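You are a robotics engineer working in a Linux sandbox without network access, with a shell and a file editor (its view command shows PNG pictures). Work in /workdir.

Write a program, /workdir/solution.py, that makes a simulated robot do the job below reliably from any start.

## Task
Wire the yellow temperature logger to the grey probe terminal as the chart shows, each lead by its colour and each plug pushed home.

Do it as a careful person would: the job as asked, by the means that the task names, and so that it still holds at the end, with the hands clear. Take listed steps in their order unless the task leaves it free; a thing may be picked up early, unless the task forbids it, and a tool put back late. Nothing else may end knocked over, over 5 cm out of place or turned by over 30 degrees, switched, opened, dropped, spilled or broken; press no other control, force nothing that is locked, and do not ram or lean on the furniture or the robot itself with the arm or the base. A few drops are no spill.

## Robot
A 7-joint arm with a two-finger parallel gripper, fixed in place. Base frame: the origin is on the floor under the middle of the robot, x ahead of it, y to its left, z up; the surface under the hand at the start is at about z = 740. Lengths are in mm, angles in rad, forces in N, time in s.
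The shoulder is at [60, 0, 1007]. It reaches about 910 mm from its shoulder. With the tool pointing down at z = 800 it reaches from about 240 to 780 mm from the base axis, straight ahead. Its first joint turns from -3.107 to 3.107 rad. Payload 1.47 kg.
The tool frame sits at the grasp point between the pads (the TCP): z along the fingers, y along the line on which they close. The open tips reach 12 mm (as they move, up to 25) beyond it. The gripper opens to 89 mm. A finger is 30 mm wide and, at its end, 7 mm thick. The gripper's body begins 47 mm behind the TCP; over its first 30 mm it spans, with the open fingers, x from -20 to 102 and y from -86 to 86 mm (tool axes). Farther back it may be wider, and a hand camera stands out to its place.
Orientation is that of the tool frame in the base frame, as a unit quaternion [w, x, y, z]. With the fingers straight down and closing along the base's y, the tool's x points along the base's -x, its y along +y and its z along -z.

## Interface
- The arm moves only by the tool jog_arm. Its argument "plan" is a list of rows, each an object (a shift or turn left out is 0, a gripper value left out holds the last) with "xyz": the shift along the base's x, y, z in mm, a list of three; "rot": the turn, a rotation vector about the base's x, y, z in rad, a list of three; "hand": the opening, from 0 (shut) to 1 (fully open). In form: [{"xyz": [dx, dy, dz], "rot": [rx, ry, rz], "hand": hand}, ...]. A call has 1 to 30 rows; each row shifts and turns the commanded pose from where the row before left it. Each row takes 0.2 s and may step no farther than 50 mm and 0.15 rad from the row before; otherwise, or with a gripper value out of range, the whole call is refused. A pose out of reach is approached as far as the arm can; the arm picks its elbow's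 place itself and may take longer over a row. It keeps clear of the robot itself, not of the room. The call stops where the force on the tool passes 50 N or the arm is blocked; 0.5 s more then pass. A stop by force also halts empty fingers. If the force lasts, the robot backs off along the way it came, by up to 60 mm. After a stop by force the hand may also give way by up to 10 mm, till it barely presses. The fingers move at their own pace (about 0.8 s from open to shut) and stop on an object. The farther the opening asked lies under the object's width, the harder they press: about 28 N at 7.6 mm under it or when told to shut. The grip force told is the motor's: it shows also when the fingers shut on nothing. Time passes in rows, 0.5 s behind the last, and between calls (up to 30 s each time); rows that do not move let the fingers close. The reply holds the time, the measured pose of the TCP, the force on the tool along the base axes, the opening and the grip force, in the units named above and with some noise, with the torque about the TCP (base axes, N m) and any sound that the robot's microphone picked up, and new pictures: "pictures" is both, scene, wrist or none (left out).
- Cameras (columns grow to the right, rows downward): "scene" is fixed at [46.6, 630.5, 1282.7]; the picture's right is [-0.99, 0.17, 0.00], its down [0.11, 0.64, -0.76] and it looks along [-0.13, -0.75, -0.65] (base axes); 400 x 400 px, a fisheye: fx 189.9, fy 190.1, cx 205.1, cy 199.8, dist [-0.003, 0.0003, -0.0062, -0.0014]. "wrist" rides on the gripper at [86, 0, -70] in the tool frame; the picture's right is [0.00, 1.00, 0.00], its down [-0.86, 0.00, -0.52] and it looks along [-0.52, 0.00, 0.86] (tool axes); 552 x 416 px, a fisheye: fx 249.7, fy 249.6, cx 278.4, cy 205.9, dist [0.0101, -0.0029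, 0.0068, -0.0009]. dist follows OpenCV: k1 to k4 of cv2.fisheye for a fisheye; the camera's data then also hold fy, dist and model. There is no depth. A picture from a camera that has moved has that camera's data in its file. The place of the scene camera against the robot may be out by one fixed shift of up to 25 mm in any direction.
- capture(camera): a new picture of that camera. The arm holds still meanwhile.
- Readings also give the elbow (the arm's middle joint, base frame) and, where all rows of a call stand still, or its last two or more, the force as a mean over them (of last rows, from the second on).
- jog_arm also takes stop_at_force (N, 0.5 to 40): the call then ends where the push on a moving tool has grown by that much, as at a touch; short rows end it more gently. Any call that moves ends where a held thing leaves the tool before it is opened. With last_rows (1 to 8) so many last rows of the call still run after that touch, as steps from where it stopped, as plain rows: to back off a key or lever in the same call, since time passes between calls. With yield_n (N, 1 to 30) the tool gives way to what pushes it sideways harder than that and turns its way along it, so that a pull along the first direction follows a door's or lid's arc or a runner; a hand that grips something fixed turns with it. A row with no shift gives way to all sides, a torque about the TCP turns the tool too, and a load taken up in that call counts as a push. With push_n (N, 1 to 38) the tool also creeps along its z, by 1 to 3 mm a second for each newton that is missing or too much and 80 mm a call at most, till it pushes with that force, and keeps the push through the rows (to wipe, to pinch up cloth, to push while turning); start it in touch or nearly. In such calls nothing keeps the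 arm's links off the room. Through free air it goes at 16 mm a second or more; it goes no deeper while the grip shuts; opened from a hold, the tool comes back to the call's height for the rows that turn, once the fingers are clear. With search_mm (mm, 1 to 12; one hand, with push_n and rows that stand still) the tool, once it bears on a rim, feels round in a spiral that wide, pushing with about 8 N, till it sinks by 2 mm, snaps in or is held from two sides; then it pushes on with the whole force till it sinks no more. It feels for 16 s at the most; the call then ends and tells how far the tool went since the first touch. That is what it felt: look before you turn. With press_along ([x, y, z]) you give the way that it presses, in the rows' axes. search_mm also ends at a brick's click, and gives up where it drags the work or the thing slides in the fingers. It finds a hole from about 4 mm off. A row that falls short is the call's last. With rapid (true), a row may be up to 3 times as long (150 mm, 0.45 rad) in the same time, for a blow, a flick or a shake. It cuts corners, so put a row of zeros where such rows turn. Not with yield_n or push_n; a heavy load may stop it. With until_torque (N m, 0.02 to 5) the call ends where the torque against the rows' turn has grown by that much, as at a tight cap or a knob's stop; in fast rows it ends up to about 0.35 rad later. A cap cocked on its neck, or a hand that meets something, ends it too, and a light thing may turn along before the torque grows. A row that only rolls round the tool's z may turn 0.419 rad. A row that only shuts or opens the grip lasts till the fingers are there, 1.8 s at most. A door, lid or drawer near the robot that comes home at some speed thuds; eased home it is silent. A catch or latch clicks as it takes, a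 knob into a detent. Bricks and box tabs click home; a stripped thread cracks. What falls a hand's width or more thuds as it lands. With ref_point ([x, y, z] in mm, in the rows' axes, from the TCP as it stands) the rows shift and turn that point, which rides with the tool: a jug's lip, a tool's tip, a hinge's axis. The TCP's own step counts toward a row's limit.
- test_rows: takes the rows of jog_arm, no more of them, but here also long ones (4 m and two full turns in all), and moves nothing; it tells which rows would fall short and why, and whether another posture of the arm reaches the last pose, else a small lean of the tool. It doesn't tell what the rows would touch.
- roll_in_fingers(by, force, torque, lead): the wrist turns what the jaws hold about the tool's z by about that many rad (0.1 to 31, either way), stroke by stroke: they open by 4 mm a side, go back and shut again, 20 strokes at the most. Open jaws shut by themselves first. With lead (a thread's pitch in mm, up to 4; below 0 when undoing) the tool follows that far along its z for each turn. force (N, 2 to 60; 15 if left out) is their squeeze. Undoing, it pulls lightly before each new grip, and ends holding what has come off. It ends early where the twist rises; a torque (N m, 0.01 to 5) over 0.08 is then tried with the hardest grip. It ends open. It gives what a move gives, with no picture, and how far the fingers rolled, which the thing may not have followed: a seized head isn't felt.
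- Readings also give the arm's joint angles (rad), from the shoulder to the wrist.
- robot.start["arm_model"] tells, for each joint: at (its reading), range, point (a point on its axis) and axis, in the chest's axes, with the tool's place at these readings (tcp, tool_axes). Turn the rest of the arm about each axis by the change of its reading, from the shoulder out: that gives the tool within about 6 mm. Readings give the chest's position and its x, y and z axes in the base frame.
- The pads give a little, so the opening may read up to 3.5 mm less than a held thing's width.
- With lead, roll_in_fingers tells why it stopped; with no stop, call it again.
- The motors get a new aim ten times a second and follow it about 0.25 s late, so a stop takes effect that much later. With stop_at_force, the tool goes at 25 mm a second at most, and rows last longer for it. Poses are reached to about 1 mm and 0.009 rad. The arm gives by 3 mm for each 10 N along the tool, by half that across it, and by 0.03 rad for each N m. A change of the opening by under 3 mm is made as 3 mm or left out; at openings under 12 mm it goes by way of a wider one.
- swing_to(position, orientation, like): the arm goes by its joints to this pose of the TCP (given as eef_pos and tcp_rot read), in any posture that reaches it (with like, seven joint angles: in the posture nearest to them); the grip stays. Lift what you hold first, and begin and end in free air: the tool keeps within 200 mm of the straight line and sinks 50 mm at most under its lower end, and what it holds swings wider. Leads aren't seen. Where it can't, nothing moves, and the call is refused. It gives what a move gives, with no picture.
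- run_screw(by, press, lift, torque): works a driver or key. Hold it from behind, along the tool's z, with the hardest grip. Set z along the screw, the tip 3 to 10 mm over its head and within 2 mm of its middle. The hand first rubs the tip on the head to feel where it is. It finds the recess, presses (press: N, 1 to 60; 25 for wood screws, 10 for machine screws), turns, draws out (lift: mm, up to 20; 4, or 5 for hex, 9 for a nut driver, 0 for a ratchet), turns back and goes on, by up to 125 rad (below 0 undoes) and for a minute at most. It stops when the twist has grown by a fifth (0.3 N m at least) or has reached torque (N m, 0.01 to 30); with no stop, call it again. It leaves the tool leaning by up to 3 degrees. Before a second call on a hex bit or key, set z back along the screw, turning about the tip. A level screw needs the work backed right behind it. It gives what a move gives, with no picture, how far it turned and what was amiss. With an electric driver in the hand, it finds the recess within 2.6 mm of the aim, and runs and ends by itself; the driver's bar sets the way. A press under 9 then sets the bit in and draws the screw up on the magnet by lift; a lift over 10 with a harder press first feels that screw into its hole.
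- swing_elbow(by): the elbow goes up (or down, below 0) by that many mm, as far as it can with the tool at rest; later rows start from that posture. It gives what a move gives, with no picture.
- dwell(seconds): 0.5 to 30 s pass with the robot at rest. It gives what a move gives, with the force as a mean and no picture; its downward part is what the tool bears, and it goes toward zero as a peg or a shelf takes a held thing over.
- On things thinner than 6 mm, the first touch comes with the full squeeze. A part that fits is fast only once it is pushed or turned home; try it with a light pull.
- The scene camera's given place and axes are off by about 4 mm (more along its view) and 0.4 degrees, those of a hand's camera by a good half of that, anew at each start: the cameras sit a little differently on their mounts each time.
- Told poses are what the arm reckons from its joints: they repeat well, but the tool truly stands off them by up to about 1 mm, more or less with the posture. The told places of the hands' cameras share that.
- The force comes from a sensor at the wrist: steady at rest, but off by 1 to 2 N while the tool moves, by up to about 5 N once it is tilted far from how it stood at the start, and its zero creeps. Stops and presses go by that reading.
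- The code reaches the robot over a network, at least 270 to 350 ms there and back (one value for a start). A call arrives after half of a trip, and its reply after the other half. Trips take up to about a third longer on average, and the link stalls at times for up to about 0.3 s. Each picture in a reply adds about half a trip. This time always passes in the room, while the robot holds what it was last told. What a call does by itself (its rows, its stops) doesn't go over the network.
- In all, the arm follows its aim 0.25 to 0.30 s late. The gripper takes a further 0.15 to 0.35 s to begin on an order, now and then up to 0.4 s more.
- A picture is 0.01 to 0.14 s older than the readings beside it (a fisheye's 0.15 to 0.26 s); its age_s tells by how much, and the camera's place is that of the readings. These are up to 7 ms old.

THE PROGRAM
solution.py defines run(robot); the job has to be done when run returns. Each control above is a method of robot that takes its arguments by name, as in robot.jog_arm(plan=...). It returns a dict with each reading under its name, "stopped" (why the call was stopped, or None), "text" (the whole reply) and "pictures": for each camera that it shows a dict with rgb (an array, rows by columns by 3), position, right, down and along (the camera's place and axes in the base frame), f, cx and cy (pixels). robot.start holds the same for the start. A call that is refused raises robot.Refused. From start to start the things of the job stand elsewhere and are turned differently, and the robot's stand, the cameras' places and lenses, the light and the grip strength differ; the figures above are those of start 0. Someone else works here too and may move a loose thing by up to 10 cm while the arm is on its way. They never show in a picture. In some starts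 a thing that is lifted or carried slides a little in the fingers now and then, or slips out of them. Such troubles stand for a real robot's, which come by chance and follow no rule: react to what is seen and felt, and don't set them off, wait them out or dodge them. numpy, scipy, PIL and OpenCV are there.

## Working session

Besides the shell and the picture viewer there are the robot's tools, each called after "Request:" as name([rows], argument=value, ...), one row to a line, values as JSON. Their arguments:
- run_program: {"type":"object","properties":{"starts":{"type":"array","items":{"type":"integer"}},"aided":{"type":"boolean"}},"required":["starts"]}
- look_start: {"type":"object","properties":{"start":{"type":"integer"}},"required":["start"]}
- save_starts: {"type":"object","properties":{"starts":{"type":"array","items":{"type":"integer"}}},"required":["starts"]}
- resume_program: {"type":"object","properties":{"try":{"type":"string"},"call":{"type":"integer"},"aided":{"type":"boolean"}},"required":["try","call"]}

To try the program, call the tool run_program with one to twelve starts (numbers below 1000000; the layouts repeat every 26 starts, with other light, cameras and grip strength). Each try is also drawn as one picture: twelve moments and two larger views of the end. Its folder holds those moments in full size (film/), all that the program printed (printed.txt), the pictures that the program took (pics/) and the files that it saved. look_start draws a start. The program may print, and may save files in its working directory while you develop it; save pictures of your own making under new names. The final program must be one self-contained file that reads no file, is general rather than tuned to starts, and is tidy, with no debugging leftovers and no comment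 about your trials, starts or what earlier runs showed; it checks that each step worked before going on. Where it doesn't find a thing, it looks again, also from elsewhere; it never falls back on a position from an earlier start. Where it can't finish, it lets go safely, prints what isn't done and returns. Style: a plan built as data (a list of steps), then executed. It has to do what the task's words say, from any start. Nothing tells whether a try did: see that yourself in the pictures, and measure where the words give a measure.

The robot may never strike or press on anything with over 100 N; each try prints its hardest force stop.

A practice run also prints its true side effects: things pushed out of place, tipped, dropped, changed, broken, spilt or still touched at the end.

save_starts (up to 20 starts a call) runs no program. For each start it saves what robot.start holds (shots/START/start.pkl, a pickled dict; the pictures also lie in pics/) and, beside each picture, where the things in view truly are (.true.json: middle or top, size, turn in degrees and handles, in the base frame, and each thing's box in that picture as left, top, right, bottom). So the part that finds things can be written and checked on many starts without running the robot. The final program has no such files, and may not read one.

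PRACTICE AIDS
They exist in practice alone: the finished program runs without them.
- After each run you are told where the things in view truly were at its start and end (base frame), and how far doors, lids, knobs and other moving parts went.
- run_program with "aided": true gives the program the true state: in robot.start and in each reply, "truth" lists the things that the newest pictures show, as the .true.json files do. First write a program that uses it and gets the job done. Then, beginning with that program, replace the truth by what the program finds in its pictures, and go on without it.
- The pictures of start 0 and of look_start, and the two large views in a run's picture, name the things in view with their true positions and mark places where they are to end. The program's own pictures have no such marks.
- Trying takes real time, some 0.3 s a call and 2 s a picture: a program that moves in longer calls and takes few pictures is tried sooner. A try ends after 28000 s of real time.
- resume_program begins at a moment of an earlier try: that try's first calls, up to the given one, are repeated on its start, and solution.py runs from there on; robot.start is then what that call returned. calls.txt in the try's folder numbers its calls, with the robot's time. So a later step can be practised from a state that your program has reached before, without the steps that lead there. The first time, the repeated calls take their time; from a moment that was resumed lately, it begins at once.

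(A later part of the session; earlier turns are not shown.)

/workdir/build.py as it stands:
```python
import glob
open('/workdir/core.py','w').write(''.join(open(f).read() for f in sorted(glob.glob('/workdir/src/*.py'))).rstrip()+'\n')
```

```bash
cd /workdir && python3 build.py && wc -l core.py && awk 'length>120' core.py | head; cat solution.py; ls
```

```text
1446 core.py
import sys; sys.path.insert(0,'/workdir')
from dev import run
__pycache__
acts.pkl
ba.pkl
build.py
core.py
core_030.py
dbg.py
dev.py
ds.py
e1.py
e2.py
e3.py
e4.py
e5.py
ed.py
ex.py
exp.py
fit.pkl
lg.sh
mm.py
mont.py
ms.py
mv.py
pics
pr.sh
res.py
rl.py
runs
shots
sm.py
sol_dev.py
solution.py
src
src_old1
src_old2
src_old3
src_old4
start0
t1.py
t10.py
t11.py
t12.py
t13.py
t14.py
t15.py
t16.py
t17.py
t18.py
t19.py
t2.py
t20.py
t21.py
t22.py
t23.py
t24.py
t25.py
t26.py
t27.py
t28.py
t3.py
t30.py
t31.py
t32.py
t33.py
t34.py
t35.py
t36.py
t37.py
t4.py
t40.py
t41.py
t42.py
t43.py
t44.py
t45.py
t46.py
t5.py
t6.py
t7.py
t8.py
t9.py
tl.py
twins.npy
v
v1.py
v2.py
```

```bash
cd /workdir && sed -n 1,520p core.py
```

```text
"""Wire the temperature logger to the probe terminal as the chart shows.

Lengths are in mm, angles in rad. A pose is [x, y, z, yaw, pitch, roll]: yaw is the heading of the
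hand's camera side, pitch leans the fingers toward that side, roll leans them to the left of it.
"""
import itertools
from contextlib import suppress
from dataclasses import dataclass, replace

import cv2
import numpy as np
from scipy import ndimage
from scipy.optimize import least_squares, linear_sum_assignment
from scipy.spatial.distance import cdist
from scipy.spatial.transform import Rotation

UP = np.array([0.0, 0.0, 1.0])
SHOULDER = np.array([60.0, 0.0, 1007.0])
FULL_OPENING = 89.0
FINGER_TIP, FINGER_HALF_WIDTH = 25.2, 15.0
ROUGH_TABLE_Z = 740.0

# Nominal sizes of the parts; the true ones differ by a few percent.
SOCKET_PITCH = 40.0
SOCKET_HEIGHT = 44.0
BOX_HEIGHT, BOX_DEPTH, BOX_END = 93.0, 78.0, 30.0
PLUG_RADIUS, PLUG_BODY, PIN = 7.25, 28.0, 13.5
CORD_LENGTH = 450.0

# The named colours, as they look beside a wooden top whose red and green average WOOD.
PALETTE = {"blue": (75, 108, 175), "white": (220, 215, 210), "green": (82, 155, 92),
           "red": (185, 68, 62), "orange": (225, 125, 55), "black": (66, 64, 64)}
WOOD = 132.0
COLOURS = list(PALETTE)


class Trouble(Exception):
    """A step did not work, but another attempt may."""


class Stuck(Exception):
    """The job cannot go on."""


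def heading(yaw):
    return np.array([np.cos(yaw), np.sin(yaw), 0.0 * yaw]).T


def wrap(angle):
    return (angle + np.pi) % (2 * np.pi) - np.pi


def direction(vector):
    return np.arctan2(vector[..., 1], vector[..., 0])


def bearing(point):
    return direction(np.asarray(point)[..., :2] - SHOULDER[:2])


def apart(a, b):
    """Distance as seen from above."""
    return np.linalg.norm(a[..., :2] - b[..., :2], axis=-1)


def radius(point):
    return apart(point, SHOULDER)


def blur(image, sigma):
    return cv2.GaussianBlur(image, (0, 0), sigma)


def disc(size):
    return cv2.getStructuringElement(cv2.MORPH_ELLIPSE, (2 * size + 1, 2 * size + 1))


# ---------------------------------------------------------------- camera

class View:
    """A fisheye picture with its geometry. `mount` corrects the told pose (shift, turn)."""

    def __init__(self, picture, mount=np.zeros(6)):
        self.picture = picture
        self.rgb = np.asarray(picture["rgb"], np.float32)
        self.focal = np.array([picture["f"], picture.get("fy", picture["f"])])
        self.centre = np.array([picture["cx"], picture["cy"]])
        self.dist = np.asarray(picture.get("dist", np.zeros(4)), float)
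        u, _, vt = np.linalg.svd(np.array([picture["right"], picture["down"], picture["along"]], float))
        self.told_axes = u @ vt
        self.remount(mount)

    def remount(self, mount):
        self.position = np.asarray(self.picture["position"], float) + mount[:3] @ self.told_axes
        self.axes = Rotation.from_rotvec(mount[3:]).as_matrix() @ self.told_axes

    def _stretch(self, angle):
        a, k = angle * angle, self.dist
        return 1 + a * (k[0] + a * (k[1] + a * (k[2] + a * k[3])))

    def project(self, points):
        q = (np.asarray(points, float) - self.position) @ self.axes.T
        off_axis = np.hypot(q[..., 0], q[..., 1]) + 1e-9
        angle = np.minimum(np.arctan2(off_axis, q[..., 2]), 1.5)
        return self.centre + self.focal * q[..., :2] * (angle * self._stretch(angle) / off_axis)[..., None]

    def ray(self, pixel):
        flat = (np.asarray(pixel, float) - self.centre) / self.focal
        length = angle = np.linalg.norm(flat) + 1e-9
        for _ in range(6):
            angle = length / self._stretch(angle)
        return np.append(np.sin(angle) * flat / length, np.cos(angle)) @ self.axes

    def at_height(self, pixel, z):
        ray = self.ray(pixel)
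        return self.position + ray * (z - self.position[2]) / min(ray[2], -1e-3)

    def sample(self, points, image=None):
        pixels = self.project(points).astype(np.float32)
        return cv2.remap(self.rgb if image is None else image, pixels[..., 0], pixels[..., 1], cv2.INTER_LINEAR)

    def unhidden(self, solids):
        """Mask of the pixels inside the lens circle that show none of the convex solids."""
        mask = np.zeros(self.rgb.shape[:2], np.uint8)
        cv2.circle(mask, self.centre.round().astype(int), int(1.05 * self.focal[0]), 1, -1)
        for points in solids:
            cv2.fillConvexPoly(mask, cv2.convexHull(self.project(points).round().astype(np.int32)), 0)
        return cv2.erode(mask, disc(2)).astype(np.float32)


def block(low, high, count=4):
    """Points that fill a box."""
    return np.array(list(itertools.product(*np.linspace(low, high, count).T)))


def grid(origin, along, down, columns, rows):
    """Points origin + column * along + row * down, as an array rows x columns x 3."""
    return origin + np.asarray(columns)[None, :, None] * along + np.asarray(rows)[:, None, None] * down


def peak(scores):
    """Sub-pixel (column, row) and height of the highest score."""
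    row, column = np.unravel_index(np.argmax(scores), scores.shape)
    place = []
    for line, i in ((scores[row], column), (scores[:, column], row)):
        if 0 < i < len(line) - 1:
            i = i + 0.5 * (line[i - 1] - line[i + 1]) / min(line[i - 1] - 2 * line[i] + line[i + 1], -1e-9)
        place.append(i)
    return np.array(place, float), float(scores[row, column])


# ---------------------------------------------------------------- boxes and sockets

@dataclass
class Box:
    """A row of six sockets: its middle, the heading into the box and the spacing."""
    middle: np.ndarray
    yaw: float
    pitch: float

    @property
    def inward(self):
        return heading(self.yaw)

    @property
    def right(self):
        return heading(self.yaw - np.pi / 2)

    @property
    def scale(self):
        return self.pitch / SOCKET_PITCH

    def socket(self, index):
        return self.middle + (index - 2.5) * self.pitch * self.right

    def local(self, points):
        """Coordinates to the right of, in front of and above the middle of the row."""
        return (np.asarray(points) - self.middle) @ np.array([self.right, -self.inward, UP]).T

    def world(self, right, front, above=0.0):
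        return self.middle + right * self.right - front * self.inward + above * UP

    @property
    def bounds(self):
        half = 2.5 * self.pitch + BOX_END
        return np.array([[-half, -BOX_DEPTH, -SOCKET_HEIGHT], [half, 0.0, BOX_HEIGHT - SOCKET_HEIGHT]])

    def solids(self):
        """The housing, in short slices so that each looks convex through the fisheye."""
        low, high = self.bounds
        edges = np.linspace(low[0], high[0], 7)
        axes = np.array([self.right, -self.inward, UP])
        return [self.middle + block([a, *low[1:]], [b, *high[1:]], 2) @ axes for a, b in zip(edges, edges[1:])]

    def clearance(self, points):
        """Distance of the points from the housing."""
        low, high = self.bounds
        local = self.local(points)
        return np.linalg.norm(np.maximum(np.maximum(low - local, local - high), 0), axis=-1)


def yellowness(rgb):
    lifted = rgb + 10
    return (lifted[..., :2].min(axis=-1) - lifted[..., 2]) / lifted[..., :2].max(axis=-1)


def spot_logger(view):
    """Rough place of the most yellow thing within reach, or None."""
    scores = blur(yellowness(blur(view.rgb, 1.2)), 4)
    pixel, score = peak(scores)
    place = view.at_height(pixel, ROUGH_TABLE_Z + SOCKET_HEIGHT)
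    return place if score > 0.42 and 300 < radius(place) < 1000 else None


def find_socket_row(view, near, yellow, along=None):
    """The best row of six evenly spaced bright discs around `near`, on a yellow or a plain face.

    With `along`, only rows that run roughly that way count.
    """
    steps = np.arange(-260.0, 261.0)
    points = grid(near, heading(0), heading(np.pi / 2), steps, steps)
    flat = view.sample(points)
    blue = cv2.morphologyEx(blur(flat[..., 2], 0.8), cv2.MORPH_CLOSE, disc(4))
    around = blur(blue, 8)
    discs = (blur(blue, 3.5) - around) / (around + 20)
    soft = blur(discs, 3)
    spots = np.argwhere((soft == ndimage.maximum_filter(soft, 13)) & (soft > 0.02))
    first, last = np.nonzero(np.triu(np.abs(cdist(spots, spots) / (5 * SOCKET_PITCH) - 1) < 0.18))
    rows, columns = np.linspace(spots[first], spots[last], 11).round().astype(int).T
    combs = discs[rows, columns]
    scores = np.sort(combs[:, ::2])[:, :2].mean(axis=1) - combs[:, 1::2].max(axis=1)
    scores *= (np.median(yellowness(blur(flat, 4))[rows, columns][:, 1::2], axis=1) > 0.3) == yellow
    if along is not None:
        scores *= np.abs(np.sin(direction((spots[last] - spots[first])[:, ::-1]) - direction(along))) < 0.5
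    if scores.max(initial=0) < (0.25 if yellow else 0.04):
        return None
    best = points[rows, columns][np.argmax(scores), [0, -1]]
    middle, span = best.mean(axis=0), best[1] - best[0]
    yaw = np.arctan2(span[0], -span[1])
    if heading(yaw) @ (middle - view.position) < 0:
        yaw = wrap(yaw + np.pi)
    return Box(middle, yaw, np.linalg.norm(span) / 5)


def sight_socket(view, box, index, window):
    """Pixel of an empty socket within `window` (sideways, upward) of where the box has it, or None."""
    step = 0.4
    half = np.arange(-27, 28) * step
    distance = np.hypot(half[None], half[:, None]) / box.scale
    template = np.select([distance < 2.3, distance < 7.8, distance < 9.3], [0.0, 1.0, 0.0], 0.3).astype(np.float32)
    sight = box.socket(index) - view.position
    grain = 0.9 * np.linalg.norm(sight) / view.focal[0] / step
    facing = sight @ box.inward / np.linalg.norm(sight)
    if facing < 0.25:
        return None
    template = cv2.GaussianBlur(template, (0, 0), sigmaX=grain, sigmaY=grain / facing)
    reach = (np.array(window) / step).astype(int)
    columns, rows = (np.arange(-27 - cells, 28 + cells) * step for cells in reach)
    patch = view.sample(grid(box.socket(index), box.right, -UP, columns, rows))
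    scores = cv2.matchTemplate(patch[..., 1:].mean(axis=2), template, cv2.TM_CCOEFF_NORMED)
    place, score = peak(scores)
    if score < 0.7 or np.any(np.abs(place - reach) >= reach - 1):
        return None
    right, down = (place - reach) * step
    return view.project(box.socket(index) + right * box.right - down * UP)


def adjust(boxes, sightings, table_z, table_doubt):
    """Fit the boxes and the camera's mount to sightings (view, box name, socket index, pixel)."""
    names = list(boxes)
    views = list({id(s[0]): s[0] for s in sightings}.values())
    spread = np.array([2.5] * 3 + [0.005] * 3)

    def apply(values):
        for view in views:
            view.remount(values[:6] * spread)
        for name, part in zip(names, values[6:].reshape(-1, 5)):
            boxes[name] = Box(part[:3].copy(), part[3], part[4])

    def misfit(values):
        apply(values)
        errors = np.array([view.project(boxes[name].socket(index)) - pixel for view, name, index, pixel in sightings])
        priors = [[(box.middle[2] - table_z - SOCKET_HEIGHT * box.scale) / table_doubt,
                   (box.pitch - SOCKET_PITCH) / 1.5] for box in boxes.values()]
        return np.concatenate([errors.ravel() / 0.8, values[:6], np.ravel(priors)])

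    first = np.concatenate([np.zeros(6)] + [[*boxes[n].middle, boxes[n].yaw, boxes[n].pitch] for n in names])
    fit = least_squares(misfit, first, loss="soft_l1", x_scale="jac")
    errors = misfit(fit.x)[:2 * len(sightings)] * 0.8
    return fit.x[:6] * spread, float(np.sqrt(np.mean(errors ** 2)))


# ---------------------------------------------------------------- chart

ROW_PITCH, BAR_WIDTH, BAR_HEIGHT = 32.5, 178, 22


def ink(rgb, size):
    """How much darker than the paper around it each pixel is."""
    darkest = blur(rgb.min(axis=2), 0.5)
    paper = blur(cv2.morphologyEx(darkest, cv2.MORPH_CLOSE, np.ones((size, size), np.uint8)), 3)
    return np.clip(1 - darkest / (paper + 1), 0, 1)


def heaviest_run(profile, least, gap):
    """The stretch of a profile that holds the most, bridging gaps where it falls under `least`."""
    marked = np.nonzero(profile > least)[0]
    run = max(np.split(marked, np.nonzero(np.diff(marked) > gap)[0] + 1), key=lambda run: profile[run].sum())
    if len(run) < 4:
        raise Trouble("a word cannot be made out")
    return slice(run[0], run[-1] + 1)


def word_shape(patch):
    """A word cut to its outline and brought to a common size and contrast."""
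    strong = patch > 0.5 * np.percentile(patch, 98)
    rows = heaviest_run(strong.sum(axis=1), 0.15 * strong.sum(axis=1).max(), 1)
    columns = heaviest_run(strong[rows].sum(axis=0), 1, 0.6 * (rows.stop - rows.start))
    shape = blur(cv2.resize(patch[rows, columns], (96, 16)), 1.5)
    return (shape - shape.mean()) / shape.std()


def read_chart(view, logger, terminal):
    """The colour and the word's shape in each row of the chart that leans behind the boxes."""
    rows = np.arange(round(6 * ROW_PITCH))
    comb = np.zeros((len(rows), BAR_WIDTH + 24), np.float32)
    comb[np.abs(rows % ROW_PITCH - ROW_PITCH / 2) < BAR_HEIGHT / 2, 12:-12] = 1
    middle = (logger.middle + terminal.middle) / 2 + 100 * UP
    tries = []
    for behind, turn in itertools.product(range(130, 251, 10), np.linspace(-0.15, 0.15, 7)):
        up_slope = np.cos(0.55) * UP + np.sin(0.55) * heading(logger.yaw + turn)
        flat = view.sample(grid(middle + behind * logger.inward, heading(logger.yaw + turn - np.pi / 2), -up_slope,
                                np.arange(-280, 380), np.arange(-200, 180)))
        scores = cv2.matchTemplate(ink(flat, 31), comb, cv2.TM_CCOEFF_NORMED)[:, :-170]
        tries.append((*peak(scores), flat))
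    place, score, flat = max(tries, key=lambda attempt: attempt[1])
    if score < 0.5:
        raise Trouble("the chart is not in view")
    left, top = place.round().astype(int) + [12, 0]
    tones, words = [], []
    for row in range(6):
        line = round(top + (row + 0.5) * ROW_PITCH)
        paper = np.percentile(flat[line - 10:line + 10, left + BAR_WIDTH + 5:left + BAR_WIDTH + 100], 85, axis=(0, 1))
        tones.append(np.median(flat[line - 5:line + 6, left + 8:left + 30], axis=(0, 1)) / paper)
        words.append(word_shape(ink(flat, 15)[line - 14:line + 15, left + BAR_WIDTH + 9:left + BAR_WIDTH + 163]))
    named = np.array(list(PALETTE.values())) / PALETTE["white"]
    return [COLOURS[i] for i in linear_sum_assignment(cdist(tones, named))[1]], words


def read_labels(view, box):
    """The shapes of the words on the box's top, one over each socket."""
    step = 0.4
    flat = view.sample(grid(box.world(0, 0, BOX_HEIGHT - SOCKET_HEIGHT - 2), box.right, box.inward,
                            np.arange(-4 * box.pitch, 4 * box.pitch, step), np.arange(42, -12, -step)))
    words = ink(flat, 15)
    middle, pitch = words.shape[1] // 2, box.pitch / step
    strokes = np.abs(np.diff(words[:, round(pitch):-round(pitch)])).mean(axis=1)
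    line = 40 + np.argmax(blur(strokes, 4)[40:-40])
    written = blur(words[line - 8:line + 9].max(axis=0), 2.5).ravel()
    combs = [(middle + shift + np.arange(-3, 4) * pitch * stretch).astype(int)
             for shift in range(-20, 21) for stretch in np.linspace(0.92, 1.08, 41)]
    cuts = min(combs, key=lambda comb: written[comb].sum())
    return [word_shape(words[line - 18:line + 19, a:b]) for a, b in zip(cuts, cuts[1:])]


def match_words(words, labels):
    """For each word of the chart the socket whose label reads the same."""
    likeness = np.array([[np.mean(word * label) for label in labels] for word in words])
    return linear_sum_assignment(-likeness)[1], likeness


# ---------------------------------------------------------------- arm

def attitude(pose):
    return Rotation.from_euler("ZYX", [pose[3], -pose[4], pose[5] + np.pi])


def leaning(position, yaw, lean, toward):
    """A pose whose fingers lean toward a heading."""
    turn = Rotation.from_rotvec(lean * heading(toward - np.pi / 2)) * Rotation.from_euler("z", yaw)
    new_yaw, pitch, roll = turn.as_euler("ZYX")
    return np.array([*position, yaw + wrap(new_yaw - yaw), -pitch, roll])


def shifted(pose, shift):
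    return pose + np.append(shift, np.zeros(3))


def spare_reach(pose):
    """How much farther the arm could stretch."""
    upper_arm, forearm, wrist_offset, hand = 297.7, 351.2, 76.0, 247.0
    axis = attitude(pose).apply(UP)
    flange = pose[:3] - hand * axis - SHOULDER
    across = flange - (flange @ axis) * axis
    return upper_arm + forearm - np.linalg.norm(flange - wrist_offset * across / np.linalg.norm(across))


def hand_solids(pose, opening):
    """Fingers, links and palm as blocks of points."""
    half = opening / 2
    tip = FINGER_TIP - 13 * max(0.0, (opening - 30) / 59) ** 2
    links = [block([-15, half, tip - top], [15, half + width, tip - bottom])
             for bottom, top, width in ((0, 16, 7), (15, 45, 15), (42, 62, 28), (62, 85, 46))]
    solids = [link * [1, side, 1] for link in links for side in (1, -1)] + [block([-20, -55, -80], [24, 55, -47])]
    return [pose[:3] + attitude(pose).apply(solid) for solid in solids]


def camera_solid(pose):
    return pose[:3] + attitude(pose).apply(block([24, -30, -90], [102, 30, -50], 6))


def reachable(pose):
    return spare_reach(pose) > 13 and radius(pose) > 240 and abs(pose[3] - bearing(pose)) < 2.85


def fingertips_at(place, yaw, pitch, ahead, below):
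    """The pose with the fingertips' front corner ahead of a place and their lowest corner below it."""
    along = ahead - FINGER_TIP * np.sin(pitch) - FINGER_HALF_WIDTH * np.cos(pitch)
    height = FINGER_TIP * np.cos(pitch) + FINGER_HALF_WIDTH * np.sin(pitch) - below
    position = place + along * heading(yaw) + height * UP
    return np.array([*position, bearing(position) + wrap(yaw - bearing(position)), pitch, 0.0])


class Arm:
    """Moves the tool to poses, always starting from the last reading."""

    def __init__(self, robot):
        self.robot = robot
        self.mount = np.zeros(6)
        self.sounds = ""
        self.pose = np.zeros(6)
        self.pose[3] = bearing(robot.start["eef_pos"]) - robot.start["joint angles"][6]
        self.note(robot.start)

    def note(self, reply, yaw_near=None):
        turn = Rotation.from_quat(np.roll(reply["tcp_rot"], -1)) * Rotation.from_euler("x", np.pi)
        yaw, pitch, roll = turn.as_euler("ZYX")
        near = self.pose[3] if yaw_near is None else yaw_near
        self.pose = np.array([*reply["eef_pos"], near + wrap(yaw - near), -pitch, roll])
        self.reply = reply
        self.sounds += str(reply.get("heard", ""))
        return reply

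    @property
    def opening(self):
        return self.reply["grip_width"]

    @property
    def force(self):
        return np.array(self.reply.get("mean force", self.reply["wrist_force"]))

    def jog(self, rows, yaw_near=None, **options):
        return self.note(self.robot.jog_arm(plan=rows, **options), yaw_near)

    def move(self, *poses, step=40.0, turn=0.14, opening=None, **options):
        """Go through the poses. Returns False where a stop ended the move."""
        path = [self.pose]
        for pose in poses:
            change = pose - path[-1]
            count = max(np.linalg.norm(change[:3]) / step, np.abs(change[3:]).sum() / turn, 1)
            path += list(np.linspace(path[-1], pose, int(np.ceil(count)) + 1)[1:])
        rows = [{"xyz": (b - a)[:3].tolist(), "rot": (attitude(b) * attitude(a).inv()).as_rotvec().tolist()}
                for a, b in zip(path, path[1:])]
        if opening is not None:
            rows[0]["hand"] = opening / FULL_OPENING
        for first in range(0, len(rows), 20):
            part = rows[first:first + 20]
            if self.jog(part + [{}], path[first + len(part) // 2][3], **options)["stopped"]:
                return False
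        return True

    def go(self, *poses, **options):
        """Go through poses in free air."""
        if not self.move(*poses, **options) or np.linalg.norm(self.pose[:3] - poses[-1][:3]) > 20:
            raise Trouble(f"the arm did not get to {np.round(poses[-1][:3])}: {self.reply['stopped']}")

    def swing(self, pose):
        """Go to a pose in free air by the joints, ending with the elbow up."""
        upright = [bearing(pose), 0.1, 0.0, 2.0, 0.0, 0.8, bearing(pose) - pose[3]]
        try:
            self.note(self.robot.swing_to(position=pose[:3].tolist(), like=upright,
                                          orientation=np.roll(attitude(pose).as_quat(), 1).tolist()), pose[3])
        except self.robot.Refused:
            self.go(pose)
        if self.reply["stopped"]:
            raise Trouble(f"the arm did not get to {np.round(pose[:3])}: {self.reply['stopped']}")

    def grip(self, opening):
        self.jog([{"hand": min(opening / FULL_OPENING, 1.0)}, {}, {}])

    def look(self):
        return View(self.robot.capture(camera="wrist")["pictures"]["wrist"], self.mount)

    def push(self, way, distance, force):
        """Go straight on until the push has grown to a force. Returns whether it did."""
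        rows = min(int(np.ceil(distance)), 30)
        return bool(self.jog([{"xyz": (way * distance / rows).tolist()}] * rows, stop_at_force=force)["stopped"])

    def press(self, way, force, at, **manner):
        """Keep up a push at a point that rides with the tool."""
        self.jog([{}] * 8, push_n=force, press_along=way.tolist(), ref_point=(at - self.pose[:3]).tolist(), **manner)

    def ease(self, way):
        """End a press: after a stop by force the hand gives way till it barely pushes."""
        self.push(way, 6, 1)


# ---------------------------------------------------------------- leads on the table

SHADED = 0.82


def opponents(channels, lightness):
    """Red against green, green against blue, and lightness with the given weight."""
    return channels @ np.float32([[1, 0, lightness], [-1, 1, lightness], [0, -1, 0]])


def dot(a, b):
    return np.einsum("...i,...i", a, b)
```

```bash
cd /workdir && sed -n 520,1000p core.py
```

```text
def warmth(rgb):
    """What wood keeps in the shade and a black lead lacks."""
    return np.log(rgb[..., :2].mean(axis=-1) / rgb[..., 2])


def separate_colours(rgb, seen):
    """Each pixel's share of each lead colour, and whether it shows the bare table top."""
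    rgb = blur(rgb, 0.6) + 8
    usual = np.median(rgb[seen], axis=0)
    bare = seen & (np.linalg.norm(opponents(np.log(rgb / usual), 0.12), axis=-1) < 0.16)
    for _ in range(2):
        weight = cv2.erode(bare.astype(np.float32), disc(1))[..., None]
        ground = (blur(rgb * weight, 8) + 1e-3 * usual) / (blur(weight, 8)[..., None] + 1e-3)
        change = opponents(np.log(rgb / ground), 0.3)
        bare = seen & (np.linalg.norm(change, axis=-1) < 0.13)
    drift = opponents(blur(rgb / ground - 1, 1.0), 0.5)
    shares, fits = [], []
    for nominal in PALETTE.values():
        ratio = (np.float32(nominal) + 8) * ground[..., :2].mean(axis=-1, keepdims=True) / (WOOD + 8) / ground
        pure, way = opponents(np.log(ratio), 0.3), opponents(SHADED * ratio - 1, 0.5)
        share = dot(change, pure) / dot(pure, pure)
        purity = np.clip(cv2.dilate(share, disc(3)) / 0.7, 0, 1)
        shares.append(share)
        fits.append(purity * (dot(drift, way) / np.sqrt(dot(way, way)) + blur(share, 1.0) * np.sqrt(dot(pure, pure))))
    winners = np.array(fits) == np.max(fits, axis=0)
    share = (np.array(shares) * winners).sum(axis=0)
    level = np.clip(cv2.dilate(blur(share, 1.0), disc(3)), 0.65, 1.1)
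    greyness = 1 - warmth(blur(rgb, 0.8)) / np.maximum(warmth(ground), 0.1)
    shadow = winners[COLOURS.index("black")] * np.clip((0.22 - greyness) / 0.14, 0, 1)
    share = np.clip(2 * share / level - 0.5, 0, 1) * (1 - shadow) * seen
    return share * winners, seen & (share < 0.4)


@dataclass
class Plug:
    """A plug that lies on the table: the middle of its body, where its pin points, how well it shows, and its cord."""
    colour: str
    place: np.ndarray
    yaw: float
    score: float = 0.0
    cord: np.ndarray = None


def zone(along, across):
    return np.array(list(itertools.product(along, across)), float)


BODY_ZONE = zone(np.linspace(-11, 13, 7), [-5, -2, 2, 5])
BOOT_ZONE = zone([-15, -18, -21], [-1.5, 1.5])
SIDE_ZONES = [zone(np.linspace(-11, 13, 5), [9.5 * side]) for side in (1, -1)]
SHOULDER_ZONE = zone([-16, -19], [-7, 7])
FRONT_ZONE = zone([17.5, 20], [-6, -4, 4, 6])
BEYOND_ZONE = zone([32, 37, 42], [-2, 2])


def placed(zone_points, place, yaw):
    """A zone's points in the base frame, for one or many places and headings."""
    cos, sin = np.cos(yaw)[..., None], np.sin(yaw)[..., None]
    along, across = zone_points.T
    return np.asarray(place)[..., None, :2] + np.stack([along * cos - across * sin, along * sin + across * cos], -1)


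class Table:
    """A map of the table top, a millimetre to the cell, painted from pictures."""
    LEFT, BACK, WIDTH, DEPTH = -420, -170, 1020, 570

    def __init__(self, frame, z):
        self.frame, self.z = frame, z
        self.shares = np.zeros((len(COLOURS), self.DEPTH, self.WIDTH), np.float32)
        self.bare = np.zeros((self.DEPTH, self.WIDTH), np.float32)
        self.painted = np.zeros(self.bare.shape, bool)
        self.open_top = np.zeros(self.bare.shape, np.uint8)
        self.taken = np.zeros_like(self.bare)
        self.forget()

    def forget(self):
        """Let newer pictures paint over everything."""
        self.seen_from = np.full(self.bare.shape, np.inf)

    def point(self, right, front, height=0.0):
        return np.append(self.frame.world(right, front)[:2], self.z + height)

    def paint(self, view, solids):
        right, front = self.frame.local(view.position)[:2].astype(int) - [self.LEFT, self.BACK]
        window = np.s_[max(front - 320, 0):front + 320, max(right - 320, 0):right + 320]
        points = grid(self.point(self.LEFT, self.BACK, PLUG_RADIUS - 1), self.frame.right, -self.frame.inward,
                      np.arange(self.WIDTH)[window[1]], np.arange(self.DEPTH)[window[0]])
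        offset = points - view.position
        slant = np.linalg.norm(offset[..., :2], axis=-1) / -offset[..., 2]
        seen = (view.sample(points, view.unhidden(solids)) > 0.99) & (slant < 1.5)
        shares, bare = separate_colours(view.sample(points), seen)
        coarseness = np.linalg.norm(offset, axis=-1) * (1 + slant ** 2)
        better = seen & (coarseness < self.seen_from[window])
        self.seen_from[window][better] = coarseness[better]
        self.shares[(slice(None), *window)][:, better] = shares[:, better]
        self.bare[window][better] = bare[better]
        self.painted[window] |= better
        self.outline()

    def cells(self, points):
        """Row and column of points given by their x and y in the base frame."""
        axes = np.array([-self.frame.inward[:2], self.frame.right[:2]])
        return (points[..., :2] - self.frame.middle[:2]) @ axes.T - [self.BACK, self.LEFT]

    def read(self, layer, points):
        return ndimage.map_coordinates(layer, np.moveaxis(self.cells(points), -1, 0), order=1)

    def covers(self, points):
        """Whether points are over the open top, well inside its edges."""
        return self.read(self.open_top, placed(zone([-20, 20], [-20, 20]), points, np.array(0.0))).all(axis=-1)

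    def lies_under(self, plug, colour):
        """Whether a lead of this colour runs over the plug's cord."""
        line = np.linspace(plug.cord[:-1], plug.cord[1:], 4, endpoint=False)
        return np.sum(self.read(self.shares[COLOURS.index(colour)], line) > 0.7) >= 3

    def room_without(self, plug=None):
        """Each cell's distance from the nearest thing, leaving out one plug and its cord."""
        free = cv2.medianBlur(self.bare.astype(np.uint8), 3)
        if plug is not None:
            line = np.vstack([(plug.place + 27 * heading(plug.yaw))[:2], plug.cord])
            line = self.cells(line)[:, ::-1].round().astype(np.int32)
            cv2.polylines(free, [line], False, 1, 9)
            cv2.polylines(free, [line[:2]], False, 1, 19)
        return cv2.distanceTransform(free * self.open_top, cv2.DIST_L2, 3)

    def outline(self):
        """Mark what is taken of the table top, and the top without the bulky things that stand on it."""
        bare = cv2.morphologyEx(self.bare.astype(np.uint8), cv2.MORPH_OPEN, disc(12))
        top = cv2.fillConvexPoly(np.zeros_like(bare), cv2.convexHull(cv2.findNonZero(bare)), 1)
        known = cv2.blur(self.painted.astype(np.float32), (45, 45))
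        crowded = (cv2.blur(self.bare, (45, 45)) < 0.08 * known) & (known > 0.35)
        self.taken = (1 - self.bare) * cv2.erode(top, disc(3))
        self.open_top = cv2.erode(top, disc(3)) * (cv2.dilate(crowded * cv2.erode(top, disc(25)), disc(38)) == 0)

    def likeness(self, layer, place, yaw):
        """How much the colour layer looks like a plug at these places and headings."""
        def mean(points):
            return self.read(layer, placed(points, place, yaw)).mean(axis=-1)

        sides = [mean(side) for side in SIDE_ZONES]
        return (mean(BODY_ZONE) + 0.35 * mean(BOOT_ZONE) - 0.3 * mean(SHOULDER_ZONE) - 0.45 * mean(FRONT_ZONE)
                - 0.15 * mean(BEYOND_ZONE) - 0.4 * np.minimum(*sides) - 0.15 * np.maximum(*sides))

    def cord_layer(self, colour):
        """A colour's share, with some credit for where other leads may hide it."""
        own = self.shares[COLOURS.index(colour)]
        return blur(own + 0.38 * (self.shares.max(axis=0) - own), 0.8)

    def trace(self, layer, plug):
        """The cord behind a plug as points 5 mm apart, as far as it can be followed."""
        paths = plug.place[None, None, :2] - np.array([14.0, 19.0, 24.0])[:, None] * heading(plug.yaw)[:2]
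        yaws, scores = np.array([plug.yaw + np.pi]), np.zeros(1)
        turns = np.linspace(-0.45, 0.45, 9)
        best_score, best = 0.0, paths[0]
        for _ in range(80):
            new_yaws = (yaws[:, None] + turns).ravel()
            steps = 5 * np.column_stack([np.cos(new_yaws), np.sin(new_yaws)])
            ends = np.repeat(paths[:, -1], len(turns), axis=0) + steps
            middle, left, right = self.read(layer, placed(zone([0], [0, 5, -5]), ends, new_yaws)).T
            gains = middle - 0.6 * np.minimum(left, right) - 0.4
            totals = (scores[:, None] - 3 * turns ** 2).ravel() + gains
            keep = np.argsort(-totals)[:40]
            paths = np.concatenate([paths[keep // len(turns)], ends[keep, None]], axis=1)
            yaws, scores = new_yaws[keep], totals[keep]
            if scores[0] > best_score:
                best_score, best = scores[0], paths[0]
            elif scores[0] < best_score - 2.5:
                break
        return best

    def plugs(self, colour):
        """The plugs of a colour, the likeliest first."""
        own = self.shares[COLOURS.index(colour)]
        others = self.shares.max(axis=0) - own
        layer = self.cord_layer(colour)
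        covered = cv2.morphologyEx(own, cv2.MORPH_CLOSE, disc(4)) * cv2.dilate(others, disc(1))
        filled = blur(np.maximum(own, 0.85 * covered), 0.8)
        rows, columns = np.nonzero(((cv2.blur(filled, (9, 9)) > 0.75) * self.open_top)[::2, ::2])
        if not len(rows):
            return []
        places = np.array([self.point(self.LEFT + 2 * column, self.BACK + 2 * row, PLUG_RADIUS)
                           for row, column in zip(rows, columns)])
        yaws = np.linspace(-np.pi, np.pi, 40, endpoint=False)
        scores = self.likeness(filled, places[:, None], yaws[None])
        found = []
        while scores.max() > 0.7 and len(found) < 6:
            index = np.argmax(scores.max(axis=1))
            facing = [self.refine(filled, colour, places[index], yaws[np.argmax(scores[index])] + turn)
                      for turn in (0, np.pi)]
            for plug in facing:
                plug.cord = self.trace(layer, plug)
                plug.score += 0.03 * min(len(plug.cord) - 13, 0)
            plug = max(facing, key=lambda plug: plug.score)
            offset = (places - plug.place) @ np.array([heading(plug.yaw), heading(plug.yaw + np.pi / 2)]).T
            scores[(np.abs(offset) < [20, 10]).all(axis=1)] = 0
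            scores[index] = 0
            found.append(plug)
        return sorted((plug for plug in found if plug.score > 0.85), key=lambda plug: -plug.score)

    def hidden_plugs(self, colour):
        """Where plugs may hide: the places at which a cord of this colour runs out of sight."""
        layer = self.cord_layer(colour) * self.open_top
        unfollowed = (layer > 0.8).astype(np.uint8)
        unfollowed[:-self.BACK] = 0
        yaws = np.linspace(0, np.pi, 24, endpoint=False)
        found = []
        for _ in range(4):
            _, parts, sizes, _ = cv2.connectedComponentsWithStats(unfollowed)
            if sizes[1:, cv2.CC_STAT_AREA].max(initial=0) < 120:
                break
            cells = np.argwhere(parts == 1 + np.argmax(sizes[1:, cv2.CC_STAT_AREA]))
            unfollowed[tuple(cells.T)] = 0
            places = np.array([self.point(self.LEFT + column, self.BACK + row, PLUG_RADIUS) for row, column in cells])
            runs = self.read(layer, placed(zone(range(-24, 25, 6), [0]), places[:, None], yaws[None])).sum(axis=-1)
            place, yaw = places[np.argmax(runs.max(axis=1))], yaws[np.argmax(runs.max(axis=0))]
            for turn in (0, np.pi):
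                cord = self.trace(layer, Plug(colour, place, yaw + turn))
                cv2.polylines(unfollowed, [self.cells(cord)[:, ::-1].round().astype(np.int32)], False, 0, 12)
                plug = Plug(colour, np.append(cord[-1], place[2]), direction(cord[-1] - cord[-3]))
                plug.cord = self.trace(layer, plug)
                beyond = placed(BODY_ZONE + [16, 0], plug.place, np.array(plug.yaw))
                plug.score = 0.8 * (1 - self.read(self.bare * self.open_top, beyond).mean())
                found.append(plug)
        return found

    def refine(self, layer, colour, place, yaw):
        for size in (1.5, 0.5):
            changes = block([-2, -2, -0.12], [2, 2, 0.12], 5) * size
            scores = self.likeness(layer, place[:2] + changes[:, :2], yaw + changes[:, 2])
            weights = np.exp((scores - scores.max()) / 0.01)
            change = weights @ changes / weights.sum()
            place, yaw = place + [*change[:2], 0], yaw + change[2]
        return Plug(colour, place, wrap(yaw), float(scores.max()))


# ---------------------------------------------------------------- plugs in the hand and in the sockets

def shows_colour(view, nose, yaw, colour):
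    """Whether the body of a plug of this colour lies behind the point `nose`."""
    body = view.sample(grid(nose + 6 * UP, -heading(yaw), heading(yaw + np.pi / 2), range(10, 20), range(-3, 4)))
    rows, columns = view.rgb.shape[:2]
    wood = np.median(view.rgb[rows // 5:rows // 2, columns // 5:-columns // 5], axis=(0, 1))
    tones = np.vstack([SHADED * np.array([*PALETTE.values()]) * wood[:2].mean() / WOOD, wood, 0.6 * wood])
    misfits = np.linalg.norm(opponents(np.log((np.median(body, axis=(0, 1)) + 8) / (tones + 8)), 0.25), axis=1)
    return misfits[COLOURS.index(colour)] < misfits.min() + 0.17


def stands_proud(view, box, index):
    """Whether the body of the plug in a socket ends farther from the face than it is long."""
    front = np.arange(PLUG_BODY - 8, PLUG_BODY + PIN, 0.5)
    rims = np.log(view.sample(grid(box.socket(index), -box.inward, box.right, front, [-5.5, -4.5, 4.5, 5.5])) + 8)
    change = np.linalg.norm(opponents(rims[:, 4:] - rims[:, :-4], 0.5).mean(axis=0), axis=-1)
    return front[2 + np.argmax(change)] > PLUG_BODY * box.scale + 2


# ---------------------------------------------------------------- planning grasps

PITCHES = (0.0, 0.2, 0.38, 0.5)
GRIP_AHEAD, GRIP_BELOW = PLUG_BODY / 2 - 3, PLUG_RADIUS - 1.3
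FORK_GAP = 13.0
WORK_MARGIN = 190.0
CORD_REACH = 360.0
EASY = 50.0


@dataclass
class End:
    """One end of a lead: the socket that is to take it, whether its plug is in it, and whether that snapped home."""
    colour: str
    box: str
    index: int
    plugged: bool = False
    home: bool = False

    def __str__(self):
        return f"the {self.colour} plug in socket {self.index + 1} of the {self.box}"


@dataclass
class Grasp:
    """A grasp of a plug for one end, or of its cord to drag the plug elsewhere."""
    pose: np.ndarray
    opening: float
    plug: Plug
    cost: float = 0.0
    end: End = None
    drag_to: np.ndarray = None
    raised: float = 0.0

    def repeats(self, other):
        """How much this grasp is the same as another: by its plug, its place and its drag."""
        same = [apart(self.plug.place, other.plug.place) < 20 and (self.end is None) == (other.end is None),
                apart(self.pose, other.pose) < 15]
        if all(same):
            same.append(self.end is not None or apart(self.drag_to, other.drag_to) < 35)
        return np.cumprod(same).sum()


def trail(start, hand, moves, leash):
    """Where a plug on a leash ends, and where it points, for each straight move of the hand."""
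    places = np.tile(start, (len(moves), 1))
    for part in np.linspace(0, 1, 10):
        offsets = (places - hand - part * moves) * [1, 1, 0]
        places -= offsets * np.maximum(1 - leash / np.linalg.norm(offsets, axis=1, keepdims=True), 0)
    return places, direction(offsets)


class Scene:
    """What is known of the boxes, the wiring and the table, and where the hand fits among them."""

    def __init__(self):
        self.boxes, self.ends, self.table, self.loose = {}, [], None, {}

    def open_ends(self, colour=None):
        return [end for end in self.ends if not end.plugged and colour in (None, end.colour)]

    def socket(self, end):
        return self.boxes[end.box].socket(end.index)

    def seat(self, grasp, gap, droop=0.0):
        """The pose that holds a plug in line with its socket, its body a gap short of the face.

        `droop` is the angle by which its cord had tipped the plug onto its nose when it was taken.
        """
        box = self.boxes[grasp.end.box]
        middle = self.socket(grasp.end) - (gap + PLUG_BODY / 2) * box.inward
        pose = fingertips_at(middle, box.yaw, grasp.pose[4], GRIP_AHEAD, GRIP_BELOW - grasp.raised)
        edge = middle + np.sign(droop) * PLUG_BODY / 2 * box.inward - PLUG_RADIUS * UP
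        position = edge + Rotation.from_rotvec(droop * box.right).apply(pose[:3] - edge)
        return np.array([*position, pose[3], pose[4] + droop, 0.0])

    def fork_pose(self, end):
        """The pose with the fingers astride the cord, just behind the plug in a socket."""
        box = self.boxes[end.box]
        poses = [fingertips_at(self.socket(end), box.yaw, pitch, -PLUG_BODY - FORK_GAP,
                               5 + 2 * FINGER_HALF_WIDTH * np.sin(pitch)) for pitch in PITCHES]
        return next((pose for pose in poses if reachable(shifted(pose, 30 * box.inward))), poses[-1])

    def solids(self):
        """Both housings and the plugs that stand out of them."""
        solids = [solid for box in self.boxes.values() for solid in box.solids()]
        for end in self.ends:
            if end.plugged:
                box = self.boxes[end.box]
                solids.append(self.socket(end) + block([-9, 0, -9], [9, 40, 9], 2) @ [box.right, -box.inward, UP])
        return solids

    def overreach(self, points):
        """How far the points lie beyond the work area at the terminal's far end, where the table ends."""
        terminal = self.boxes["terminal"]
        return np.max((points - terminal.socket(5)) @ terminal.right) - WORK_MARGIN

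    def admits(self, pose, opening):
        """Whether the hand can come straight down to a pose."""
        points = np.concatenate(hand_solids(pose, opening) + [camera_solid(pose)])
        if not reachable(pose) or self.overreach(points) > 0:
            return False
        low = points[points[:, 2] < self.table.z + SOCKET_HEIGHT + 12]
        for end in self.ends:
            right, front, _ = self.boxes[end.box].local(low - self.socket(end) + self.boxes[end.box].middle).T
            if end.plugged and np.any((np.abs(right) < 11) & (front > 0) & (front < 50)):
                return False
        return all(box.clearance(points).min() > 3 for box in self.boxes.values())

    def straddle(self, taken, place, yaw, ahead, half_width):
        """How to set the fingers down beside a thing: sideways shift, opening, and the area of clutter under them."""
        along = np.arange(ahead - 2 * FINGER_HALF_WIDTH - 3, ahead + 3.5)
        across = np.arange(2.5, 18.0)
        gaps, clutter = [], 0.0
        for side in (1, -1):
            strips = self.table.read(taken, placed(zone(along, side * (half_width + across)), place, np.array(yaw)))
            strips = strips.reshape(len(along), -1).sum(axis=0)
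            under = {gap: strips @ np.clip((gap + 13 - across) / 5, 0, 1) for gap in (5.5, 4.5, 3.5, 2.5, 1.5)}
            gaps.append(min(under, key=lambda gap: under[gap] - gap))
            clutter += under[gaps[-1]]
        return (gaps[0] - gaps[1]) / 2 * heading(yaw + np.pi / 2), 2 * half_width + sum(gaps), clutter

    def loose_plugs(self, colour):
        return self.table.plugs(colour)[:len(self.open_ends(colour))]

    def intrusion(self, colour, places):
        """How far places lie inside the patch that a lead will hang over once it is wired."""
        logger = self.boxes["logger"]
        first, second = (logger.local(self.socket(end))[0] for end in self.ends if end.colour == colour)
        half = abs(second - first) / 2
        right, front, _ = logger.local(places).T
        inside = half - np.abs(right - (first + second) / 2)
        depth = np.interp(inside, [0, half], [100, PLUG_BODY + np.sqrt((CORD_LENGTH / 2) ** 2 - min(half, 200) ** 2)])
        return np.minimum(inside + 30, depth + 10 - front)

    def hindrance(self, colour, other):
        """How much another lead is in this one's way: under where it is to hang, or on top of its cord."""
        buried = sum(np.clip(self.intrusion(colour, plug.place) / 40 + 0.5, 0, 1) for plug in self.loose[other])
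        return buried + 3 * any(self.table.lies_under(plug, other) for plug in self.loose[colour])

    def patience(self, colour):
        """How well a lead can wait: least when half wired, or when it is in the others' way."""
        if len(self.open_ends(colour)) == 1:
            return -1500
        return 60 * sum(self.hindrance(colour, other) - self.hindrance(other, colour) for other in self.loose)

    def plug_grasp(self, plug, end, taken):
        """A grasp of the plug that also suits its socket, or None."""
        table = self.table
        shift, opening, clutter = self.straddle(taken, plug.place, plug.yaw, GRIP_AHEAD, PLUG_RADIUS)
        foreign = table.shares.max(axis=0) - table.shares[COLOURS.index(plug.colour)]
        clutter += table.read(foreign, placed(zone(range(-12, 10), range(-5, 6)), plug.place, np.array(plug.yaw))).sum()
        for pitch in PITCHES:
            pose = fingertips_at(plug.place + shift, plug.yaw, pitch, GRIP_AHEAD, GRIP_BELOW)
            grasp = Grasp(pose, opening, plug, 4 * clutter + 500 * max(1.15 - plug.score, 0), end)
            if reachable(self.seat(grasp, -3)) and self.admits(pose, opening):
                return grasp
        return None

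    def twin_cost(self, grasp, twin):
        """How hard a lead's second plug will be to take once the first is in."""
        box, socket = self.boxes[grasp.end.box], self.socket(grasp.end)
        other = next(end for end in self.open_ends(twin.colour) if end is not grasp.end)
        later = self.plug_grasp(twin, other, self.table.taken * (self.table.shares[COLOURS.index(twin.colour)] == 0))
        way = [socket, socket - 70 * box.inward, grasp.plug.cord[min(len(grasp.plug.cord) - 1, 40)]]
        strand = np.concatenate([np.linspace(a[:2], b[:2], 20) for a, b in zip(way, way[1:])])
        spread = (socket - twin.place) @ box.right
        crossing = (grasp.plug.place - twin.place) @ box.right * spread < 0
        return (min(2 * later.cost if later else np.inf, 400) + 5 * max(70 - apart(strand, twin.place).min(), 0)
                + 2 * max(apart(twin.place, socket) - CORD_REACH, 0) + 80 * crossing + 0.7 * max(160 - abs(spread), 0))

    def grasps(self, colour):
        """The ways to get on with a lead: plug in an end, draw an awkward plug free, or clear others from its way."""
        ends, plugs = self.open_ends(colour), self.loose[colour]
        grasps = [grasp for plug in plugs for end in ends if (grasp := self.plug_grasp(plug, end, self.table.taken))]
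        awkward = [plug for plug in plugs if all(grasp.cost > EASY for grasp in grasps if grasp.plug is plug)]
        if len(plugs) < len(ends):
            awkward += [hidden for hidden in self.table.hidden_plugs(colour)
                        if all(apart(plug.cord[:6], hidden.place).min() > 20 for plug in plugs)]
        in_the_way = [plug for plug in itertools.chain(*self.loose.values())
                      if plug.colour != colour and self.intrusion(colour, plug.place) > 0]
        for grasp in grasps:
            grasp.cost += 500 * (len(ends) - len(plugs)) + 350 * len(in_the_way)
            grasp.cost += sum(self.twin_cost(grasp, twin) for twin in plugs if twin is not grasp.plug)
        return grasps + [grasp for plug in awkward + in_the_way for grasp in self.drags(plug, colour)]

    def landing_costs(self, plug, places, yaws, room, colour):
        """How badly each of these places suits a plug while the lead of a colour is wired."""
        table, outward = self.table, -self.table.frame.inward
        space = table.read(room, placed(zone([-16, -3, 10, 25], [0]), places, yaws)).min(axis=-1)
        right, front, _ = table.frame.local(places).T
        costs = 5 * np.maximum(30 - space, 0) + 300 * ~table.covers(places + 50 * outward)
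        costs += 3 * np.maximum(front - 235, 0) + 1.5 * np.maximum(np.abs(right - 140) - 280, 0)
        costs += 150 * np.maximum(np.abs(wrap(yaws - bearing(places))) - 2.2, 0)
        for twin in self.loose[plug.colour]:
            costs += 150 * ~table.covers(twin.place + 0.5 * (places - plug.place) + 35 * outward)
            if twin is not plug:
                was, beside = ((points - twin.place) @ heading(twin.yaw + np.pi / 2) for points in (plug.place, places))
                costs += np.maximum(4 * (35 - np.abs(beside)), 70 * (was * beside < 0))
        weights = {other: 5 if other == colour else 2 if other not in self.loose else colour != plug.colour
                   for other in COLOURS if other != plug.colour}
        return costs + np.max([weight * np.maximum(self.intrusion(other, places) + 25, 0)
                               for other, weight in weights.items()], axis=0)

    def holds(self, plug):
        """Grasps by which a plug can be moved: on its pin, its body or its cord. Each comes with its leash."""
        table = self.table
        own = table.shares[COLOURS.index(plug.colour)]
        hooked = any(cdist(plug.cord[:30], twin.cord[:30]).min() < 6
                     for twin in self.loose[plug.colour] if twin is not plug)
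        spots = [(plug.cord[i], direction(plug.cord[i - 3] - plug.cord[i + 3]), 5, 5 * i + PLUG_BODY / 2, 130 * hooked)
                 for i in range(6, min(len(plug.cord) - 3, 58), 2)
                 if table.read(own, plug.cord[i - 2:i + 3]).mean() > 0.5]
        if plug.score > 1:
            pin = plug.place + (PLUG_BODY / 2 + FINGER_HALF_WIDTH + 3) * heading(plug.yaw)
            spots += [(plug.cord[0], plug.yaw, PLUG_RADIUS, 0, 15), (pin[:2], plug.yaw, 3.5, 0, 60)]
        for spot, yaw, half_width, leash, cost in spots:
            place = np.append(spot, table.z)
            shift, opening, clutter = self.straddle(table.taken, place, yaw, FINGER_HALF_WIDTH, half_width)
            between = table.read(table.taken, placed(zone(range(-14, 15), range(-7, 8)), place, np.array(yaw))).mean()
            cost += min(20 * clutter, 400) + clutter + 8 * max(min(21, 2 * half_width + 11) - opening, 0)
            cost += leash and leash + 300 * max(between - 0.5, 0)
            for turn, pitch in [(0, pitch) for pitch in PITCHES[:3]] + [(np.pi, 0)]:
```

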